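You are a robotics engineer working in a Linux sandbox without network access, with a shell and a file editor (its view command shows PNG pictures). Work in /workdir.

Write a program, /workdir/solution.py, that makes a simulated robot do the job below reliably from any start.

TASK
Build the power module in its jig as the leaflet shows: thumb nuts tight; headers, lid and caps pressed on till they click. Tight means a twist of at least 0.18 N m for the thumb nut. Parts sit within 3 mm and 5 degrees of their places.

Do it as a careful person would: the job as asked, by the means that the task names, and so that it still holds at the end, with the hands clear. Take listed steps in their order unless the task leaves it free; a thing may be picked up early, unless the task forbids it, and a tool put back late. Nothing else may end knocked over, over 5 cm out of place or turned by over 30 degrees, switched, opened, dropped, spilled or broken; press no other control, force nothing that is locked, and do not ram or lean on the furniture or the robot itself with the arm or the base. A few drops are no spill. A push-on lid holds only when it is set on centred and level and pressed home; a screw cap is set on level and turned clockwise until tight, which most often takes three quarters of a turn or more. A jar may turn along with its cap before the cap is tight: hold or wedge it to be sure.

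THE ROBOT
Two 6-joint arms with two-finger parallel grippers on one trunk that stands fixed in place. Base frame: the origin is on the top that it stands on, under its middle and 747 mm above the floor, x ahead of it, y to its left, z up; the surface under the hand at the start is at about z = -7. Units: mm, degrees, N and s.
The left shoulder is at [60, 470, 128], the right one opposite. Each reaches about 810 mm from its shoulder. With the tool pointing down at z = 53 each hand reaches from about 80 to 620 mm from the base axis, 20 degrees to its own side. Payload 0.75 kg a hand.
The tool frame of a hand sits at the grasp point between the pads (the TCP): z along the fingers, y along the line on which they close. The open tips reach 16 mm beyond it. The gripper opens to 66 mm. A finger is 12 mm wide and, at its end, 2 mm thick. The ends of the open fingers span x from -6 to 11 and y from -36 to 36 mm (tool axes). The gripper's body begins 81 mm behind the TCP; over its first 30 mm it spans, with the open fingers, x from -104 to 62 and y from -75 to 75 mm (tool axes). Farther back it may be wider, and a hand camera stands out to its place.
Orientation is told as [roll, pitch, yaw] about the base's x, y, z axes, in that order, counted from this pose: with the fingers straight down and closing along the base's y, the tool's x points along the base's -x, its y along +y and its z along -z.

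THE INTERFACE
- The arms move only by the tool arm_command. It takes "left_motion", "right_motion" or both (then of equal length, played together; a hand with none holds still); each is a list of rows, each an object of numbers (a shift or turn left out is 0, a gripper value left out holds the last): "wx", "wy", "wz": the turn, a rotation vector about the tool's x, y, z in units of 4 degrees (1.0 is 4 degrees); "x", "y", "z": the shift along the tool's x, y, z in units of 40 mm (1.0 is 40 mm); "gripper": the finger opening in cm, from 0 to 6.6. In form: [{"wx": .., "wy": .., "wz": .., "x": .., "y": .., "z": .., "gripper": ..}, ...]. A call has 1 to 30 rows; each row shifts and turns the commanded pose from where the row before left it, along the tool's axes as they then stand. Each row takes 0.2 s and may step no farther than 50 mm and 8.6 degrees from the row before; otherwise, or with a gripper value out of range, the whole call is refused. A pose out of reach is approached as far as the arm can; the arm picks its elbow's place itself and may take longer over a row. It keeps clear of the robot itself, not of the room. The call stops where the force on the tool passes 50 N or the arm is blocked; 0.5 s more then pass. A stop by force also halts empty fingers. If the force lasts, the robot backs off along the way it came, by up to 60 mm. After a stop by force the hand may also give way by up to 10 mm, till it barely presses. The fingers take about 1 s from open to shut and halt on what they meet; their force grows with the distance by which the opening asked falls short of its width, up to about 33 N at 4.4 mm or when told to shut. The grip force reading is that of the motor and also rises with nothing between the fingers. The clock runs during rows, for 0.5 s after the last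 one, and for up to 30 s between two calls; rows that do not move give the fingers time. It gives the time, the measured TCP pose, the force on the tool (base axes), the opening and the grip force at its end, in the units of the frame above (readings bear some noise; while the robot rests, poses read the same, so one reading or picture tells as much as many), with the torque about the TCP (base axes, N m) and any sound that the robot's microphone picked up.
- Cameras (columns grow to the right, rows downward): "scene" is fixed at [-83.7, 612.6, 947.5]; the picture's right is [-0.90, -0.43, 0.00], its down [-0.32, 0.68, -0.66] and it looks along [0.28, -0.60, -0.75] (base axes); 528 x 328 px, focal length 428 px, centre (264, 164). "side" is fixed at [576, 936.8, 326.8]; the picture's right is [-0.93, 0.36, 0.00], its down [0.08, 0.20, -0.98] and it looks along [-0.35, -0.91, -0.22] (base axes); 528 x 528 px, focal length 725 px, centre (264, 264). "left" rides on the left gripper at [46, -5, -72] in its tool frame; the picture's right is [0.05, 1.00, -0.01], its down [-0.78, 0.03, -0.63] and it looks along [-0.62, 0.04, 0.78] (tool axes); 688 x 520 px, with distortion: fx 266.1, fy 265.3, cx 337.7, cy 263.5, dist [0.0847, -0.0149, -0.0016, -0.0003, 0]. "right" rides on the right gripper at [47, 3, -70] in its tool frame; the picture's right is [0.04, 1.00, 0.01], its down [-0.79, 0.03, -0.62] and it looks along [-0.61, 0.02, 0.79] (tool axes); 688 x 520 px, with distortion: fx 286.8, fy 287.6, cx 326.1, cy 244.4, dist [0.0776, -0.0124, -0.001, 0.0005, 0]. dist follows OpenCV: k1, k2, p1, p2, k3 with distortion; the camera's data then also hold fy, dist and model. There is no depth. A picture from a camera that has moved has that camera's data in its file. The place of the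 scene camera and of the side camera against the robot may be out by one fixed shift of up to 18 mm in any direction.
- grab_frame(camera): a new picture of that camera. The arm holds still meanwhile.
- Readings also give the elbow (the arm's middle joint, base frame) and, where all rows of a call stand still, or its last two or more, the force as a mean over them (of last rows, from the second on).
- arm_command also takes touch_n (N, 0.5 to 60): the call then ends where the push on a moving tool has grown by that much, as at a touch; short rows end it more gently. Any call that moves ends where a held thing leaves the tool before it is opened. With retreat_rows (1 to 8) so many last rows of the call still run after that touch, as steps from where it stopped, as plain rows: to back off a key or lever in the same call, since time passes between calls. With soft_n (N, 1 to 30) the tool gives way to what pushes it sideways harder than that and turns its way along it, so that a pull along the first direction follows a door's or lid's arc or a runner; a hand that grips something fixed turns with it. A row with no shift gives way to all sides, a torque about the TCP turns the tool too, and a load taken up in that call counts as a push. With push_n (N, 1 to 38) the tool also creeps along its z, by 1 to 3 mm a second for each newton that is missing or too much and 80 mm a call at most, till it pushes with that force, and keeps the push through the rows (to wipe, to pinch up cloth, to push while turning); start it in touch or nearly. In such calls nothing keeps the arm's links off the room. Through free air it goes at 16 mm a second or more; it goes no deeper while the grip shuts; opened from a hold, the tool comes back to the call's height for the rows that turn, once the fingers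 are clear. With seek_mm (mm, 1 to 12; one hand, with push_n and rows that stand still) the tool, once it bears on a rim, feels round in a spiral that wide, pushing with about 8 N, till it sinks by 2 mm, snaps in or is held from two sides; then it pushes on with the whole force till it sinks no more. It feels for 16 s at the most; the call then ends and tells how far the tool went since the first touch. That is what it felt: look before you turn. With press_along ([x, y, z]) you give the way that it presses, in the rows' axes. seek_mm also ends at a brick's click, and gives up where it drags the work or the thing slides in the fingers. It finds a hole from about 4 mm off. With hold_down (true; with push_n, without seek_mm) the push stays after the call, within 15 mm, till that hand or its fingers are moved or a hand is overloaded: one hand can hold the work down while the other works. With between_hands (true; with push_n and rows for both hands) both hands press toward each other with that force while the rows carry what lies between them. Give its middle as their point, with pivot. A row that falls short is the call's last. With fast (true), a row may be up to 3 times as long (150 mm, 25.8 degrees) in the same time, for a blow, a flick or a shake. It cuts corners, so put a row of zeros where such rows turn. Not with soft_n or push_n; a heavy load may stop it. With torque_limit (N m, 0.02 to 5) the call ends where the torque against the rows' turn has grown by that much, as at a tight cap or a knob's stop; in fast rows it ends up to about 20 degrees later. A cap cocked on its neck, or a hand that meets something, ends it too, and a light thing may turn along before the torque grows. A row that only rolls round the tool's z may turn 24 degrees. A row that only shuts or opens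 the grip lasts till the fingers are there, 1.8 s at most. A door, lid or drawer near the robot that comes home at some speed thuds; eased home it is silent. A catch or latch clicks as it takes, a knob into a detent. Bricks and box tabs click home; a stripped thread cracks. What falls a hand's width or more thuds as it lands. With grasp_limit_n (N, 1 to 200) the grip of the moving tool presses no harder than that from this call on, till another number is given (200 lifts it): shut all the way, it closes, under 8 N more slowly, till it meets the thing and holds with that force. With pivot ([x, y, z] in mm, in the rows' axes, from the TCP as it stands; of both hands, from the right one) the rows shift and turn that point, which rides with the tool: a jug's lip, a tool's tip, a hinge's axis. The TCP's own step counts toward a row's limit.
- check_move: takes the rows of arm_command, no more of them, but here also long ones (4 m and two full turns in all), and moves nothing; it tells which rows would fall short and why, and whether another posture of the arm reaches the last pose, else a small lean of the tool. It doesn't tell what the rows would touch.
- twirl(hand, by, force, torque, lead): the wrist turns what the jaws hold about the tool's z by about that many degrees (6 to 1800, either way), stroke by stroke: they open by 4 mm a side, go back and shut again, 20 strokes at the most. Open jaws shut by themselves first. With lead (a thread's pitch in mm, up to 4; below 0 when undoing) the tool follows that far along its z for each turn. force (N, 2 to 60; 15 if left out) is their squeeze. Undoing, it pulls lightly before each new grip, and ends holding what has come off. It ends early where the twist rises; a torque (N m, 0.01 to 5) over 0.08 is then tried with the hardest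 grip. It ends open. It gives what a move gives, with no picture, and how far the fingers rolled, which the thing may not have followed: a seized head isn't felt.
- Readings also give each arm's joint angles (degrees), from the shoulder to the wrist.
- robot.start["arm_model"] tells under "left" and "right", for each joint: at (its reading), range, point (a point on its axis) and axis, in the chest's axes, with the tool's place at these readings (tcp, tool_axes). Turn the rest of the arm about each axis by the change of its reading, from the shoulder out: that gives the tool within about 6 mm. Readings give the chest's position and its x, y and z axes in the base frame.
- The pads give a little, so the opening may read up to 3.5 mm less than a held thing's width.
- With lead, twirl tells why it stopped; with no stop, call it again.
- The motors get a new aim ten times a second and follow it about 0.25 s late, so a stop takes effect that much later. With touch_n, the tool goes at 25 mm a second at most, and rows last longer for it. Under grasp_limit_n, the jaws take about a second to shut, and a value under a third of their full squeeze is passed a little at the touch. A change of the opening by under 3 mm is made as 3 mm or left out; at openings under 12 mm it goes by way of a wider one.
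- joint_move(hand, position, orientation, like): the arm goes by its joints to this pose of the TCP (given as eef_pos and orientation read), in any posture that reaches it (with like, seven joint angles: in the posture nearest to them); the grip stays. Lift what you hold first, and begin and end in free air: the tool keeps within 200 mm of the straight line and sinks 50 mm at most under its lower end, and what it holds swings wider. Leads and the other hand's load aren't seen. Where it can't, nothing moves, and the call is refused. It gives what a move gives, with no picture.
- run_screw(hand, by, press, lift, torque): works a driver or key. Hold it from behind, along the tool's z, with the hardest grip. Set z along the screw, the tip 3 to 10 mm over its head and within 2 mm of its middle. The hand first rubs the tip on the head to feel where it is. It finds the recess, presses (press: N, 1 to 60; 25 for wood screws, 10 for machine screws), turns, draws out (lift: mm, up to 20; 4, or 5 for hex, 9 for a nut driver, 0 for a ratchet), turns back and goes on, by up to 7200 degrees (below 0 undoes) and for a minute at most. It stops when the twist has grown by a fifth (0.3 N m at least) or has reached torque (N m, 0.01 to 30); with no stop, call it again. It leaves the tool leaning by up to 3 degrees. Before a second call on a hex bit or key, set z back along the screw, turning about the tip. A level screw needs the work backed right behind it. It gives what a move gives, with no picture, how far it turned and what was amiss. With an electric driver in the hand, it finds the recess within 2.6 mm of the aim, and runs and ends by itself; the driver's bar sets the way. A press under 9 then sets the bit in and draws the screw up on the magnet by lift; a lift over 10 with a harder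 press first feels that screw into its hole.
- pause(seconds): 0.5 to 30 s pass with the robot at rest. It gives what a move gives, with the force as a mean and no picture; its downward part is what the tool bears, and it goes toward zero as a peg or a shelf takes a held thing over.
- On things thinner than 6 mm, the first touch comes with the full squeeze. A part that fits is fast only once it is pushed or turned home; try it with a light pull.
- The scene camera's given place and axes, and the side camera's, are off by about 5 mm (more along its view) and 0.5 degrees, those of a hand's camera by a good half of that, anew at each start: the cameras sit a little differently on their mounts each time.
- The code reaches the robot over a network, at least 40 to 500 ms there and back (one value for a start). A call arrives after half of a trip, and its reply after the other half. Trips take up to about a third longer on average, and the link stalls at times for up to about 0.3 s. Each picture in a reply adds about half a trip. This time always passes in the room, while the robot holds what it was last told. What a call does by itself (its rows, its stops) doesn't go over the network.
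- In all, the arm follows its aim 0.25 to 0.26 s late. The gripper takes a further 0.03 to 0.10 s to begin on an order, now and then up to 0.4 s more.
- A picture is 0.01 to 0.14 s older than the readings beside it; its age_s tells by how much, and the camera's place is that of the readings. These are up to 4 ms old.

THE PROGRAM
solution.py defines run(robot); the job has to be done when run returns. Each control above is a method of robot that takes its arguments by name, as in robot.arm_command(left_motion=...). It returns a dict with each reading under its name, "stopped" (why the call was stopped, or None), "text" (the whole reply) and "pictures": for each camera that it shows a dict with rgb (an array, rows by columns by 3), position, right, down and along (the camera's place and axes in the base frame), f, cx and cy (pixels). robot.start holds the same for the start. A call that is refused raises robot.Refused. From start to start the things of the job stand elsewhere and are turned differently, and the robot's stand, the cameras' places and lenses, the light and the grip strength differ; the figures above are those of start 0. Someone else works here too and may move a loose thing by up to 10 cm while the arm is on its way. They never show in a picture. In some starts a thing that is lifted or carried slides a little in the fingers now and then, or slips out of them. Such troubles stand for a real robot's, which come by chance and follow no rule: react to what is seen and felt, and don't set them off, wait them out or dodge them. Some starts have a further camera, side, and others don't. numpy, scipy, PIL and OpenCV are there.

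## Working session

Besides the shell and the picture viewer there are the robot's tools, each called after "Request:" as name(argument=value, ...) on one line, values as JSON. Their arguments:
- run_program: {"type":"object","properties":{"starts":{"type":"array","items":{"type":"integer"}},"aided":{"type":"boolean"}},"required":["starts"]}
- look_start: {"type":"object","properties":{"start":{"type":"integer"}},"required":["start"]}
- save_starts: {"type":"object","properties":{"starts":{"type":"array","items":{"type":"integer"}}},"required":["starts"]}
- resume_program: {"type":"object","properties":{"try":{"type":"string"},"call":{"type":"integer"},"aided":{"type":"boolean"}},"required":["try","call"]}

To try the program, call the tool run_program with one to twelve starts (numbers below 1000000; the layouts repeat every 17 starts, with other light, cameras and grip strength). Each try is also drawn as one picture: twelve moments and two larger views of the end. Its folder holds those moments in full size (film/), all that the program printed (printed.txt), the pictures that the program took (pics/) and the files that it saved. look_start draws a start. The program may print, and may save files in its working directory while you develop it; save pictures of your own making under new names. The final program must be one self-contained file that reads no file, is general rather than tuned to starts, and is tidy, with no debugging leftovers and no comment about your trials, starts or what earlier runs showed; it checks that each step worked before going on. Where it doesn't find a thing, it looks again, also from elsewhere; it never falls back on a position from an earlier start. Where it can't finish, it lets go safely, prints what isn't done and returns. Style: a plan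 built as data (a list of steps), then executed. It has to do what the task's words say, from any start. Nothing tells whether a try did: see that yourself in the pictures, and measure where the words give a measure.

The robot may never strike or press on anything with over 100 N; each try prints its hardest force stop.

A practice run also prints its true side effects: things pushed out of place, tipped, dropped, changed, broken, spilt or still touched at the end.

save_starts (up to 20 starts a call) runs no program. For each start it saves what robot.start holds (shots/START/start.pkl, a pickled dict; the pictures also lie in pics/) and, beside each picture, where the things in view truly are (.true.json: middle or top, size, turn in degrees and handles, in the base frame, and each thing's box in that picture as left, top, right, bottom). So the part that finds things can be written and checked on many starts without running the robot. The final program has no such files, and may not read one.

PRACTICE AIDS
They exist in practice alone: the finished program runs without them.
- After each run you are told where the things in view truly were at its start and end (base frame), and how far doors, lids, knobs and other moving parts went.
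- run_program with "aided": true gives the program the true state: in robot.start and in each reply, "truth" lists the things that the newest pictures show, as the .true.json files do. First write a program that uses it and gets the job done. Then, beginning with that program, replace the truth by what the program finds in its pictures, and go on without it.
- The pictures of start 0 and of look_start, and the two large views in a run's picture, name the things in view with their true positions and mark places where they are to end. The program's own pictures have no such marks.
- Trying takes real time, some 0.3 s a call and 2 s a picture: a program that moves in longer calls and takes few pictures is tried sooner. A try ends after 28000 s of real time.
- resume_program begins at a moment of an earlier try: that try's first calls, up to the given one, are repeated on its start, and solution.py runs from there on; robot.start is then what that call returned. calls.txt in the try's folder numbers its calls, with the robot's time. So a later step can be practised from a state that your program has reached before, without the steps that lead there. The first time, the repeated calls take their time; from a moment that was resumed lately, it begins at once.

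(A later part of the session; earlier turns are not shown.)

```bash
cd /workdir; wc -l src/*.py dev/*.py; cat build.py; cat src/10_geometry.py src/20_hand.py
```

```text
  209 src/10_geometry.py
   25 src/20_hand.py
  213 src/30_vision.py
  181 src/40_arm.py
   82 src/50_models.py
  120 src/60_world.py
  122 src/70_calibration.py
  110 src/75_finding.py
  102 src/78_survey.py
   86 src/80_grasping.py
  147 src/85_handling.py
   26 dev/log.py
   34 dev/state.py
   53 dev/survey.py
   43 dev/t1.py
   22 dev/t2.py
 1575 total
import glob,sys,re
code='\n\n'.join(open(f).read().rstrip()+'\n' for f in sorted(glob.glob('/workdir/src/*.py')))
open('/workdir/sol.py','w').write(code)
if not sys.argv[1:]: code=''.join(l for l in code.splitlines(True) if not l.rstrip().endswith('#D'))
for d in sys.argv[1:]: code+='\n\n'+(d if '=' in d else open(f'/workdir/dev/{d}.py').read())
if sys.argv[1:]: code='import os\nos.environ["OMP_NUM_THREADS"]=os.environ["OPENBLAS_NUM_THREADS"]="1"\n'+code
open('/workdir/solution.py','w').write(code);compile(code,'solution.py','exec');print(len(code.split('\n')),'lines')
"""Builds the power module in its jig, as the leaflet shows.

The hand cameras first calibrate both arms against the jig. Every part is then found by its
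colour, measured by fitting the edges of its model, carried to its seat and checked there.
Lengths are in mm, forces in N; a "place" is a 4 x 4 pose in the base frame.
"""
import itertools
from collections import namedtuple
from dataclasses import dataclass, field

import cv2
import numpy as np

DEG = np.pi / 180
X, Y, Z = np.eye(3)


# ---------------------------------------------------------------- geometry

def unit(v):
    return v / (np.linalg.norm(v, axis=-1, keepdims=True) + 1e-12)


def shift(offset):
    """The pose (or stack of poses) that only shifts."""
    offset = np.asarray(offset, float)
    pose = np.tile(np.eye(4), offset.shape[:-1] + (1, 1))
    pose[..., :3, 3] = offset
    return pose


def spin(axis, angle):
    """The pose (or stack of poses) that only turns about axis 'x', 'y' or 'z'."""
    i, j = {'x': (1, 2), 'y': (2, 0), 'z': (0, 1)}[axis]
    pose = np.tile(np.eye(4), np.shape(angle) + (1, 1))
    pose[..., i, i] = pose[..., j, j] = np.cos(angle)
    pose[..., j, i], pose[..., i, j] = np.sin(angle), -np.sin(angle)
    return pose


def inv(pose):
    result = pose.copy()
    result[..., :3, :3] = np.swapaxes(pose[..., :3, :3], -1, -2)
    result[..., :3, 3:] = -result[..., :3, :3] @ pose[..., :3, 3:]
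    return result


def apply(pose, points):
    """Points moved by one pose, or a list of points moved by each of a stack of poses."""
    moved = np.asarray(points, float) @ np.swapaxes(pose[..., :3, :3], -1, -2)
    return moved + (pose[:3, 3] if pose.ndim == 2 else pose[..., None, :3, 3])


def twist(vector):
    """The pose for a shift and a rotation vector."""
    pose = shift(vector[:3])
    pose[:3, :3] = cv2.Rodrigues(np.asarray(vector[3:6], float))[0]
    return pose


def untwist(pose):
    turn = pose[:3, :3]
    sine = (turn - turn.T)[[2, 0, 1], [1, 2, 0]] / 2
    angle = np.arctan2(np.linalg.norm(sine), (np.trace(turn) - 1) / 2)
    return np.r_[pose[:3, 3], unit(sine) * angle if angle < 3 else cv2.Rodrigues(turn)[0].ravel()]


def adjoint(pose):
    """Carries a small twist from a pose's own axes to those of its parent."""
    turn = pose[:3, :3]
    return np.block([[turn, np.cross(pose[:3, 3], turn.T).T], [np.zeros((3, 3)), turn]])


def angle_between(a, b):
    return np.arccos(np.clip((unit(a) * unit(b)).sum(-1), -1, 1))


def turn_onto(a, b):
    """The shortest turn that takes direction a to direction b."""
    return twist(np.r_[0, 0, 0, unit(np.cross(a, b)) * angle_between(a, b)])


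def grid(*axes):
    """Every combination of the given values, one flat array for each axis."""
    return [a.ravel() for a in np.meshgrid(*[np.asarray(a, float) for a in axes], indexing='ij')]


def around(count):
    return np.arange(count) * 2 * np.pi / count


DOWN = spin('y', np.pi)


# ---------------------------------------------------------------- shapes

Disc = namedtuple('Disc', 'diameter x y', defaults=(0, 0))
Solid = namedtuple('Solid', 'outline foot top edges', defaults=('top foot side',))
Mark = namedtuple('Mark', 'outline height facing', defaults=(1,))


def box(length, width, x=0, y=0):
    return np.array([[-1, -1], [1, -1], [1, 1], [-1, 1]]) * [length / 2, width / 2] + [x, y]


def at_height(points, z):
    return np.c_[points, np.full(len(points), float(z))]


def trace(outline, step):
    """Points along a disc or an anticlockwise polygon, with their outward normals."""
    if isinstance(outline, Disc):
        angles = around(max(10, int(np.pi * outline.diameter / min(step, 2.5))))
        normals = np.c_[np.cos(angles), np.sin(angles)]
        return outline[1:] + outline.diameter / 2 * normals, normals
    points, normals = [], []
    for a, b in zip(outline, np.roll(outline, -1, 0)):
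        count = max(3, int(np.linalg.norm(b - a) / step))
        points.append(a + np.outer((np.arange(count) + .75) / (count + .5), b - a))
        normals.append(np.tile(unit(b - a)[::-1] * [1, -1], (count, 1)))
    return np.vstack(points), np.vstack(normals)


class Hull:
    """A union of convex bodies, each given by its planes (outward normal, distance)."""

    def __init__(self, bodies):
        self.planes = np.vstack(bodies)
        self.first = np.cumsum([0] + [len(body) for body in bodies[:-1]])

    def distance(self, points):
        beyond = points @ self.planes[:, :3].T - self.planes[:, 3]
        return np.maximum.reduceat(beyond, self.first, 1).min(1)

    def hides(self, points, eye, grow=-.15):
        """Whether the hull lies between each point and the eye."""
        beyond = points @ self.planes[:, :3].T - self.planes[:, 3] - grow
        slope = (eye - points) @ self.planes[:, :3].T
        slope[abs(slope) < 1e-9] = 1e-9
        enter = np.maximum.reduceat(np.where(slope < 0, -beyond / slope, 0), self.first, 1)
        leave = np.minimum.reduceat(np.where(slope > 0, -beyond / slope, 1), self.first, 1)
        return (np.maximum(enter, 0) < np.minimum(leave, 1)).any(1)


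class Shape(Hull):
    """A model made of upright prisms and flat marks, with the edges that a camera sees."""

    def __init__(self, solids, marks=(), step=3, scale=1.):
        bodies, skin, edges, rounds = [], [], [np.zeros((0, 12))], [np.zeros((0, 5))]
        for outline, foot, top, shown in solids:
            points, normals = trace(outline, step)
            out = at_height(normals, 0)
            for name, z, facing in (('top', top, Z), ('foot', foot, -Z)):
                skin.append(at_height(points[::4], z))
                if name in shown:
                    edges.append(np.c_[at_height(points, z), np.cross(Z, out), out, 0 * out + facing])
                if 'outline' in shown:
                    edges.append(np.c_[at_height(points, z), np.cross(Z, out), np.tile(-facing[2] * out + .08 * Z, 2)])
            count = int((top - foot) / step) if 'side' in shown else 0
            heights = foot + (top - foot) * (np.arange(count) + .75) / (count + .5)
            if isinstance(outline, Disc):
                rounds += [[[outline.x, outline.y, outline.diameter / 2, z, way]] for z in heights for way in (-1, 1)]
                walls = np.c_[np.cos(around(12)), np.sin(around(12))]
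                reach = walls @ outline[1:] + .485 * outline.diameter
            else:
                walls = unit(np.roll(outline, -1, 0) - outline)[:, ::-1] * [1, -1]
                reach = (walls * outline).sum(1)
                out = at_height(walls, 0)
                edges += [np.c_[at_height(outline, z), 0 * out + Z, out, np.roll(out, 1, 0)] for z in heights]
            bodies.append(np.vstack([np.c_[at_height(walls, 0), reach], [0, 0, 1, top], [0, 0, -1, -foot]]))
        for outline, z, facing in marks:
            points, normals = trace(outline, step)
            out = at_height(normals, 0)
            edges.append(np.c_[at_height(points, z), np.cross(Z, out), 0 * out + facing * Z, 0 * out + facing * Z])
        super().__init__(bodies)
        self.edges, self.rounds, self.skin = np.vstack(edges), np.vstack(rounds), np.vstack(skin) * scale
        self.planes[:, 3] *= scale
        self.edges[:, :3] *= scale
        self.rounds[:, :4] *= scale
        self.low, self.high = self.skin.min(0), self.skin.max(0)
        self.middle = (self.low + self.high) / 2

    def seen_from(self, eye):
        """The edge points that an eye sees, and the way that the edge runs at each."""
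        points, along, face, other_face = np.split(self.edges, 4, 1)
        sight = unit(eye - points)
        facing = np.maximum((sight * face).sum(1), (sight * other_face).sum(1)) > .08
        x, y, radius, z, way = self.rounds.T
        bearing = np.arctan2(eye[1] - y, eye[0] - x)
        bearing += way * np.arccos(radius / np.maximum(radius, np.hypot(eye[0] - x, eye[1] - y)))
        limbs = np.c_[x + radius * np.cos(bearing), y + radius * np.sin(bearing), z]
        points, along = np.vstack([points[facing], limbs]), np.vstack([along[facing], 0 * limbs + Z])
        seen = (abs((unit(eye - points) * along).sum(1)) < .97) & ~self.hides(points, eye)
        return points[seen], along[seen]


@dataclass(eq=False)
class Thing:
    name: str
    shape: Hull
    place: np.ndarray

    @property
    def middle(self):
        return apply(self.place, self.shape.middle)

    def hides(self, points, eye, grow):
        local = inv(self.place)
        return self.shape.hides(apply(local, points), apply(local, eye), grow)
# ---------------------------------------------------------------- the hand's shape

# Sections of a finger in tool axes: z, least and greatest x, inner and outer y beyond half the opening.
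FINGER = np.array([[15.7, -1.2, 8.5, .2, 1.9], [0, -7.5, 11.8, 1.4, 8.7], [-20, -15.5, 16.2, 3, 17.7],
                   [-40, -23.2, 22.5, 4.5, 25.5], [-50, -25, 28, 5.8, 26.7], [-72, -21, 21, 7, 30]])
TIP = np.array([3.6, 0, 15.7])


def finger_corners(depths, opening, grow=0.):
    """Corners of both fingers' sections at the given tool z: [finger, section, corner, xyz]."""
    z, x0, x1, y0, y1 = [np.interp(depths, FINGER[::-1, 0], column[::-1]) for column in FINGER.T]
    corners = np.stack([np.c_[x, y + opening / 2, z + grow]
                        for x in (x0 - grow, x1 + grow) for y in (y0 - grow, y1 + grow)], 1)
    return np.stack([corners, corners * [1, -1, 1]])


def hand_balls(opening):
    """Balls (x, y, z, radius) in tool axes that cover the fingers, the hand and the wrist."""
    corners = finger_corners([15.7, 12, 8, 4, 0, -6, -13, -21, -30, -40, -50, -62], opening)
    fingers = np.concatenate([corners, (corners[:, :, :2] + corners[:, :, 2:]) / 2], 2).reshape(-1, 3)
    rail = [(x, y, -85, 19) for x in (-11, 11) for y in range(-64, 65, 16)]
    camera = [(52, y, -80, 14) for y in (-5, 5)]
    bracket = [(x, y, z, 19) for x, z in ((-97, -111), (-78, -121), (-55, -124), (-30, -105)) for y in (-11, 11)]
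    wrist = [(0, 0, z, 42) for z in (-130, -165, -200)]
    return np.vstack([np.c_[fingers, np.clip(-fingers[:, 2] / 15, 0, 4)], rail, camera, bracket, wrist])
```

```bash
cd /workdir; cat src/30_vision.py src/40_arm.py
```

```text
# ---------------------------------------------------------------- pictures and model fitting

class Picture:
    """A hand camera's picture, with the arm's state when it was taken."""

    def __init__(self, raw, arm):
        self.rgb = cv2.GaussianBlur(np.ascontiguousarray(raw['rgb'], np.uint8), (0, 0), .6)
        self.lens = np.array([[raw['f'], 0, raw['cx']], [0, raw.get('fy', raw['f']), raw['cy']], [0, 0, 1]])
        self.distortion = np.array(raw.get('dist', np.zeros(5)), float)
        self.arm, self.opening = arm, arm.opening
        self.joints = (arm.joints + arm.joints_read_at(camera_pose(raw) @ inv(arm.mount))) / 2
        self.blind = self.finger_mask(.7 if arm.calibrated else 7)
        self.masks = {}

    @property
    def camera(self):
        return self.arm.tool_at(self.joints) @ self.arm.eye

    def project(self, points):
        """Pixels of points that are given in the camera's axes."""
        k1, k2, p1, p2 = self.distortion[:4]
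        x, y = np.moveaxis(points[..., :2] / np.maximum(points[..., 2:], 1e-3), -1, 0)
        r = np.minimum(x * x + y * y, 4)
        bulge = 1 + k1 * r + k2 * r * r
        bent = np.stack([x * bulge + 2 * p1 * x * y + p2 * (r + 2 * x * x),
                         y * bulge + 2 * p2 * x * y + p1 * (r + 2 * y * y)], -1)
        return bent * self.lens.diagonal()[:2] + self.lens[:2, 2]

    def on_level(self, pixels, z):
        """Where the rays through these pixels come down to height z; nan where they don't."""
        pixels = np.asarray(pixels, float).reshape(-1, 1, 2)
        flat = cv2.undistortPointsIter(pixels, self.lens, self.distortion, None, None, (3, 20, 1e-6))
        camera = self.camera
        rays = unit(at_height(flat[:, 0], 1)) @ camera[:3, :3].T
        return camera[:3, 3] + rays * (z - camera[2, 3]) / np.where(rays[:, 2:] < -.1, rays[:, 2:], np.nan)

    def finger_mask(self, grow):
        mask = np.pad(np.zeros(np.subtract(self.rgb.shape[:2], 6), np.uint8), 3, constant_values=1)
        corners = finger_corners([15.7, 8, 0, -10, -20, -30, -40, -50, -72], self.opening, grow)
        for finger in self.project(apply(inv(self.arm.eye), corners)):
            for pair in zip(finger, finger[1:]):
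                cv2.fillConvexPoly(mask, cv2.convexHull(np.rint(np.vstack(pair)).astype(np.int32)), 1)
        return mask

    def is_blind(self, pixels):
        rows, columns = self.blind.shape
        column, row = np.moveaxis(np.rint(np.clip(pixels, 0, [columns - 1, rows - 1])).astype(int), -1, 0)
        return self.blind[row, column] > 0

    def colours_at(self, points):
        """The colours at a sheet of points in the base frame; nan where they are out of sight."""
        pixels = self.project(apply(inv(self.camera), points))
        colours = cv2.remap(self.rgb, pixels.astype(np.float32), None, cv2.INTER_LINEAR).astype(np.float32)
        colours[self.is_blind(pixels)] = np.nan
        return colours

    def mask(self, colour):
        """The pixels that are 'warm', 'green', or more 'blue' or 'white' than their surroundings."""
        if colour not in self.masks:
            red, green, blue = cv2.split(self.rgb / np.float32(self.arm.grey))
            if colour == 'warm':
                mask = (red > 1.45 * np.minimum(blue, green) + .05) & (red > .8 * green) & (red > blue)
            elif colour == 'green':
                mask = green > 1.35 * np.maximum(red, blue) + .05
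            elif colour == 'blue':
                mask = (blue - red > 1.2 * local_median(blue - red) + .05) & (blue > 1.7 * red + .1) & (blue > 1.25 * green)
            else:
                brightest = np.maximum(np.maximum(red, blue), green)
                level = np.minimum(red, blue)
                mask = (level > np.clip(1.3 * local_median(level), .85, 1.4)) & (level > .7 * brightest)
            self.masks[colour] = np.packbits(mask & (self.blind == 0), 1)
        return np.unpackbits(self.masks[colour], 1, self.blind.shape[1])

    def edge_field(self, pixels, margin, blur):
        """Round these pixels, the direction of the edge as a doubled angle; near zero where it is plain."""
        (left, top), (right, bottom) = np.maximum([pixels.min(0) - margin, pixels.max(0) + margin], 0).astype(int)
        window = np.s_[top:bottom, left:right]
        gx, gy = [cv2.Sobel(self.rgb[window], cv2.CV_32F, a, 1 - a, scale=1 / 8) for a in (1, 0)]
        a, b = [cv2.transform(product, np.ones((1, 3), np.float32)) for product in (gx * gx - gy * gy, 2 * gx * gy)]
        strength = (self.blind[window] == 0) / (cv2.magnitude(a, b) + 60)
        directions = np.zeros(self.blind.shape + (2,), np.float32)
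        directions[window] = cv2.GaussianBlur(np.dstack([a * strength, b * strength]), (0, 0), blur)
        return directions

    def nearest_edges(self, pixels, normals, radius):
        """How far along each normal the likeliest edge lies, and how distinct it is (0 to 1)."""
        steps = np.arange(-radius - 1, radius + 1.01, .5)
        lines = pixels[:, None] + steps[:, None] * normals[:, None]
        aside = normals[:, None, ::-1] * [1, -1]
        profile = sum(cv2.remap(self.rgb, np.float32(lines + k * aside), None, cv2.INTER_CUBIC) / 3
                      for k in (-1, 0, 1))
        slope = np.linalg.norm(profile[:, 3:] - profile[:, :-3], axis=2) / 1.5
        before, peak, after, steps = slope[:, :-2], slope[:, 1:-1], slope[:, 2:], steps[2:-3] + .25
        usable = (peak >= before) & (peak > after) & (peak > 2.5) & ~self.is_blind(lines[:, 2:-3])
        merit = usable * np.sqrt(peak) * np.exp(-.5 * (steps / (.6 * radius)) ** 2)
        best = np.arange(len(pixels)), merit.argmax(1)
        before, peak, after = before[best], peak[best], after[best]
        between = np.clip(.25 * (before - after) / np.minimum(before - 2 * peak + after, -1e-6), -.5, .5)
        return steps[best[1]] + between, usable[best] * peak ** 2 / (peak ** 2 + 40)


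View = namedtuple('View', 'picture camera slack', defaults=(.01,))
Fit = namedtuple('Fit', 'place score count information')


def local_median(level):
    coarse = cv2.medianBlur(np.uint8(np.clip(level[::4, ::4] * 100, 0, 255)), 25)
    return cv2.resize(coarse, level.shape[::-1]) / np.float32(100)


def hue_of(rgb):
    """Degrees from -60 (magenta) over 0 (red) and 120 (green) to 300."""
    return (cv2.cvtColor(np.float32(rgb).reshape(1, 1, 3), cv2.COLOR_RGB2HSV)[0, 0, 0] + 60) % 360 - 60


def sheet(place, length, width, step):
    """A sheet of points round a place's origin, in rows as seen from its upper side."""
    x, y = np.meshgrid(np.arange(-length / 2, length / 2, step), np.arange(width / 2, -width / 2, -step))
    return apply(place, np.dstack([x, y, 0 * x]))


def camera_pose(raw):
    left, _, right = np.linalg.svd(np.array([raw['right'], raw['down'], raw['along']]).T)
    pose = shift(raw['position'])
    pose[:3, :3] = left @ right
    return pose


def visible_edges(view, shape, place, others=()):
    """The model's edge points that a view shows, with their pixels and their normals in the picture."""
    eye, to_camera = view.camera[:3, 3], inv(view.camera)
    points, along = shape.seen_from(apply(inv(place), eye))
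    points, along = apply(place, points), along @ place[:3, :3].T
    pixels = view.picture.project(apply(to_camera, points))
    runs = unit(view.picture.project(apply(to_camera, points + .1 * along)) - pixels)
    seen = ~view.picture.is_blind(pixels) & (apply(to_camera, points)[:, 2] > 10)
    for other in others:
        if seen.any():
            seen[seen] = ~other.hides(points[seen] + 1.5 * unit(eye - points[seen]), eye, .3)
    return points[seen], pixels[seen], runs[seen, ::-1] * [1, -1]


def best_slide(edge_field, pixels, normals, reach):
    """The shift in the picture that lays the model's edges best on the edges there, and how well."""
    steps = np.arange(-reach, reach + 1, max(1, reach // 8))
    slides = np.c_[tuple(grid(steps, steps))].astype(int)
    rows, columns = edge_field.shape[:2]
    at = np.clip(np.rint(pixels).astype(int) + slides[:, None], 0, [columns - 1, rows - 1])
    doubled = np.c_[normals[:, 0] ** 2 - normals[:, 1] ** 2, 2 * normals.prod(1)]
    agreement = edge_field.reshape(-1, 2).take(at @ [1, columns], 0).reshape(len(slides), -1) @ doubled.ravel()
    return slides[agreement.argmax()], agreement.max() / (len(pixels) + 10)


def fit(shape, start, views, spread, radii=(4, 3, 2, 2), others=(), slide=0):
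    """Moves a model from its start place until its edges lie on those in the views.

    spread tells how far the start may be out: mm along, and degrees about, the frame's axes.
    Each view may besides be out by its own slack. With slide, each picture is first searched
    that many pixels around.
    """
    centre = apply(start, shape.middle)
    prior = np.diag((np.array(spread) * [1, 1, 1, DEG, DEG, DEG]) ** -2.)
    place, total, slacks = start, np.zeros(6), np.zeros((len(views), 3))
    for radius in radii:
        matches = {}
        for index, view in enumerate(views):
            points, pixels, normals = visible_edges(view, shape, shift(slacks[index]) @ place, others)
            if len(points) < 10:
                continue
            jump = np.zeros(2)
            if slide:
                jump = best_slide(view.picture.edge_field(pixels, slide + 6, max(1, slide / 12)), pixels, normals, slide)[0]
            offset, weight = view.picture.nearest_edges(pixels + jump, normals, radius)
            nudged = view.picture.project(apply(inv(view.camera), points + .01 * np.eye(3)[:, None]))
            slope = 100 * ((nudged - pixels) * normals).sum(2).T
            slope = np.c_[slope, np.cross(points - centre - total[:3], slope)]
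            matches[index] = [slope, offset + normals @ jump + slope[:, :3] @ slacks[index], weight, offset]
        if not matches:
            return Fit(start, 0., 0, prior * 0)
        for _ in range(4):
            information, pull, coupled = prior * 0, -prior @ total, {}
            for index, (slope, offset, weight, error) in matches.items():
                weighted = slope.T * (4 * weight / (1 + (error / (.3 * radius)) ** 2) ** 2)
                block, drive = weighted @ slope, weighted @ offset
                give = np.linalg.inv(block[:3, :3] + np.eye(3) / views[index].slack ** 2)
                information = information + block - block[:, :3] @ give @ block[:3]
                pull += drive - block[:, :3] @ give @ drive[:3]
                coupled[index] = give, block, drive
            step = np.linalg.solve(information + prior, pull)
            for index, (give, block, drive) in coupled.items():
                slacks[index] = give @ (drive[:3] - block[:3] @ step)
                slope, offset = matches[index][:2]
                matches[index][3] = offset - slope @ step - slope[:, :3] @ slacks[index]
        pivot = shift(centre + total[:3])
        place, total, slide = pivot @ twist(step) @ inv(pivot) @ place, total + step, 0
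    weight, error = [np.concatenate([match[k] for match in matches.values()]) for k in (2, 3)]
    return Fit(place, (weight / (1 + (error / .8) ** 4)).mean(), len(weight), information)


def sweep(shape, guesses, view, edge_field, reach, keep=3):
    """The few guesses that fit a view best, each shifted on its level to where it does."""
    ranked = []
    for place in guesses:
        points, pixels, normals = visible_edges(view, shape, place)
        if len(points) > 15:
            thin = slice(None, None, 1 + len(points) // 120)
            jump, agreement = best_slide(edge_field, pixels[thin], normals[thin], reach)
            ranked.append((agreement, place, points.mean(0), jump))
    best = []
    for _, place, middle, jump in sorted(ranked, key=lambda entry: -entry[0])[:keep]:
        pixel = view.picture.project(apply(inv(view.camera), middle))
        best.append(shift(np.nan_to_num(view.picture.on_level(pixel + jump, middle[2])[0] - middle)) @ place)
    return best
# ---------------------------------------------------------------- the arms

UPPER_ARM, FOREARM, HAND = np.array([59.55, 0, 300]), 300., 199.75
LIMITS = np.array([[-120, -95, 24, -160, 14, -170], [120, 66, 165, 160, 121, 170]]) * DEG
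COMPLIANCE = np.array([1, .25, .3, .45, .35, 3]) * DEG / 1000      # radians for each N mm at a joint
SAG = np.array([0, .16, .25, .35, .27, 0]) * DEG / 1000            # the same for the arm's own weight
DEAD_BAND = np.array([.27, .12, .5, .15, .15, .38]) * DEG          # how far friction lets a joint trail
DEAD_BAND_PER_LOAD = np.array([0, .085, 0, 0, 0, 0]) * DEG / 1000


class Trouble(Exception):
    """Something didn't go as planned; the step may be tried anew."""


def links(joints):
    """The six joints' frames and then the tool's, from the shoulder; joints may be a stack."""
    frames, frame = [], np.eye(4)
    for axis, angle, link in zip('zyyzyz', np.moveaxis(joints, -1, 0),
                                 (0 * Z, UPPER_ARM, FOREARM * Z, 0 * Z, HAND * Z, 0 * Z)):
        frames.append(frame @ spin(axis, angle))
        frame = frames[-1] @ shift(link)
    return frames + [frame]


def joints_for(tool):
    """The joint angles for a tool pose, or a stack of them, from the shoulder; nan if out of reach."""
    x, y, z = np.moveaxis(tool[..., :3, 3] - HAND * tool[..., :3, 2], -1, 0)
    upper, crank = np.linalg.norm(UPPER_ARM), np.arctan2(UPPER_ARM[0], UPPER_ARM[2])
    cosine = (x * x + y * y + z * z - upper ** 2 - FOREARM ** 2) / (2 * upper * FOREARM)
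    bend = np.arccos(np.where(abs(cosine) <= 1, cosine, np.nan))
    waist = np.arctan2(y, x)
    lean = np.arctan2(np.hypot(x, y), z) - np.arctan2(FOREARM * np.sin(bend), upper + FOREARM * cosine)
    wrist = spin('y', -lean - bend) @ spin('z', -waist) @ tool
    return np.stack([waist, lean - crank, bend + crank, np.arctan2(wrist[..., 1, 2], wrist[..., 0, 2]),
                     np.arccos(np.clip(wrist[..., 2, 2], -1, 1)), np.arctan2(wrist[..., 2, 1], -wrist[..., 2, 0])], -1)


def joint_axes(frames):
    return np.array([frame[:3, k] for frame, k in zip(frames, (2, 1, 1, 2, 1, 2))])


def torques(frames, point, force):
    """What a force at a point of the hand asks of each joint."""
    levers = point - np.array([frame[:3, 3] for frame in frames[:6]])
    return (np.cross(levers, force) * joint_axes(frames)).sum(1)


def weight_torques(frames, payload):
    shoulder, elbow, wrist, tool = [frames[k][:3, 3] for k in (1, 2, 4, 6)]
    weights = [(1, 7.8, .32 * shoulder + .68 * elbow), (2, 7.2, .37 * elbow + .63 * wrist),
               (4, 9.4, .51 * wrist + .49 * tool), (4, payload, tool)]
    return sum(torques(frames, point, -weight * Z) * (np.arange(6) <= last) for last, weight, point in weights)


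def spare_travel(joints):
    """The least distance of any joint from its limits, in degrees; negative beyond them."""
    return np.nan_to_num(np.minimum(joints - LIMITS[0], LIMITS[1] - joints).min(-1) / DEG, nan=-99)


class Arm:
    """One arm: its readings, its calibration, and motion that allows for sag and friction."""

    def __init__(self, robot, side):
        self.robot, self.side = robot, side
        self.sign = 1 if side == 'left' else -1
        self.shoulder = shift(np.add(robot.start['chest position'], [60, 470 * self.sign, 0]))
        self.errors = np.zeros(18)          # twist of the base, offsets of the joints, twist of the camera
        self.calibrated = False
        self.grey = (120, 120, 105)         # how the camera shows the trays
        self.payload = 0.
        self.trail = np.zeros((3, 6))       # what each joint has lately trailed beyond the model, by direction
        self.way = np.zeros(6, int)
        self.note(robot.start)
        self.aim = self.reading
        self.mounts = []
        self.photograph()

    def note(self, reply):
        roll, pitch, yaw = np.array(reply[self.side + '_orientation']) * DEG
        self.reading = shift(reply[self.side + '_eef_pos']) @ spin('z', yaw) @ spin('y', pitch) @ spin('x', roll) @ DOWN
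        self.joints = self.joints_read_at(self.reading)
        self.opening = reply[self.side + '_grip_width']
        self.reply = reply

    def photograph(self):
        raw = self.robot.grab_frame(camera=self.side)['pictures'][self.side]
        if not self.calibrated:
            self.mounts.append(untwist(inv(self.reading) @ camera_pose(raw)))
            self.mount = twist(np.mean(self.mounts, 0))
        return Picture(raw, self)

    @property
    def base(self):
        return self.shoulder @ twist(self.errors[:6])

    @property
    def eye(self):
        """The camera's true pose in tool axes."""
        return self.mount @ twist(self.errors[12:])

    @property
    def tool(self):
        return self.tool_at(self.joints)

    def joints_read_at(self, reading):
        return joints_for(inv(self.shoulder) @ reading)

    def frames_at(self, joints):
        return [self.base @ frame for frame in links(joints + self.errors[6:12])]

    def tool_at(self, joints):
        return self.base @ links(joints + self.errors[6:12])[-1]

    def solve(self, tool):
        """The joint readings at which the tool truly has this pose."""
        return joints_for(inv(self.base) @ tool) - self.errors[6:12]

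    def command(self, rows, **options):
        """Plays rows; a stop raises Trouble."""
        for first in range(0, len(rows), 30):
            self.note(self.robot.arm_command(**{self.side + '_motion': rows[first:first + 30]}, **options))
            if self.reply['stopped']:
                self.aim = self.reading
                raise Trouble(f'the {self.side} arm stopped: {self.reply["stopped"]}')

    def send(self, aims, rest=0):
        """Commands these joint angles one after the other, then rests for so many rows."""
        rows = []
        if np.isnan(aims).any():
            raise Trouble(f'a pose is out of the {self.side} arm\'s reach')
        for aim in self.shoulder @ links(np.array(aims))[-1]:
            step = untwist(inv(self.aim) @ aim)
            count = int(max(np.linalg.norm(step[:3]) / 49, np.linalg.norm(step[3:]) / (8.5 * DEG))) + 1
            for k in range(count):
                row = untwist(inv(twist(step * k / count)) @ twist(step * (k + 1) / count))
                rows.append(dict(zip(('x', 'y', 'z', 'wx', 'wy', 'wz'), map(float, row / np.repeat([40, 4 * DEG], 3)))))
            self.aim = aim
        self.command(rows + [{'x': 0.}] * rest)

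    def follow(self, path, rest=1):
        """Moves through these joint angles, aiming past each by what the joints will sag and trail."""
        aims, reached = [], self.joints
        self.way = np.zeros(6, int)
        for joints in path:
            moving = abs(joints - reached) > np.array([.03, .05, .08, .1, .12, .15]) * DEG
            self.way = np.where(moving, np.where(joints > reached, 1, -1), self.way)
            reached = np.where(moving, joints, reached)
            load = weight_torques(links(joints), self.payload)
            trail = self.way * (DEAD_BAND + DEAD_BAND_PER_LOAD * abs(load)) + self.trail[self.way, range(6)]
            aims.append(joints - SAG * load + trail)
        self.send(aims, rest)

    def learn(self, wanted, gain):
        """Takes in how far the joints have trailed the last move, which ended in free air."""
        self.trail[self.way, range(6)] += gain * abs(self.way) * np.clip(wanted - self.joints, -.7 * DEG, .7 * DEG)

    def resync(self):
        """Tells the robot the present aim outright, so that no drift builds up between the rows."""
        aim = self.shoulder @ links(self.joints - SAG * weight_torques(links(self.joints), self.payload))[-1]
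        turn = aim @ DOWN
        angles = np.arctan2(turn[2, 1], turn[2, 2]), -np.arcsin(turn[2, 0]), np.arctan2(turn[1, 0], turn[0, 0])
        try:
            self.note(self.robot.joint_move(hand=self.side, position=aim[:3, 3].tolist(),
                                            orientation=np.degrees(angles).tolist(),
                                            like=list(self.reply[self.side + '_joint angles'])))
            self.aim = self.reading if self.reply['stopped'] else aim
        except self.robot.Refused:
            pass

    def line(self, *tools, step=10., rest=1):
        """Moves the tool in straight lines through these true poses, by so many mm a row."""
        path, here = [], self.tool
        for tool in tools:
            move = untwist(inv(here) @ tool)
            count = int(max(np.linalg.norm(move[:3]) / step, np.linalg.norm(move[3:]) / (5 * DEG))) + 1
            path += [here @ twist(move * (k + 1) / count) for k in range(count)]
            here = tool
        self.follow(self.solve(np.array(path)), rest)

    def grip(self, opening, **options):
        self.command([{'gripper': float(np.clip(opening, 0, 66)) / 10}], **options)
```

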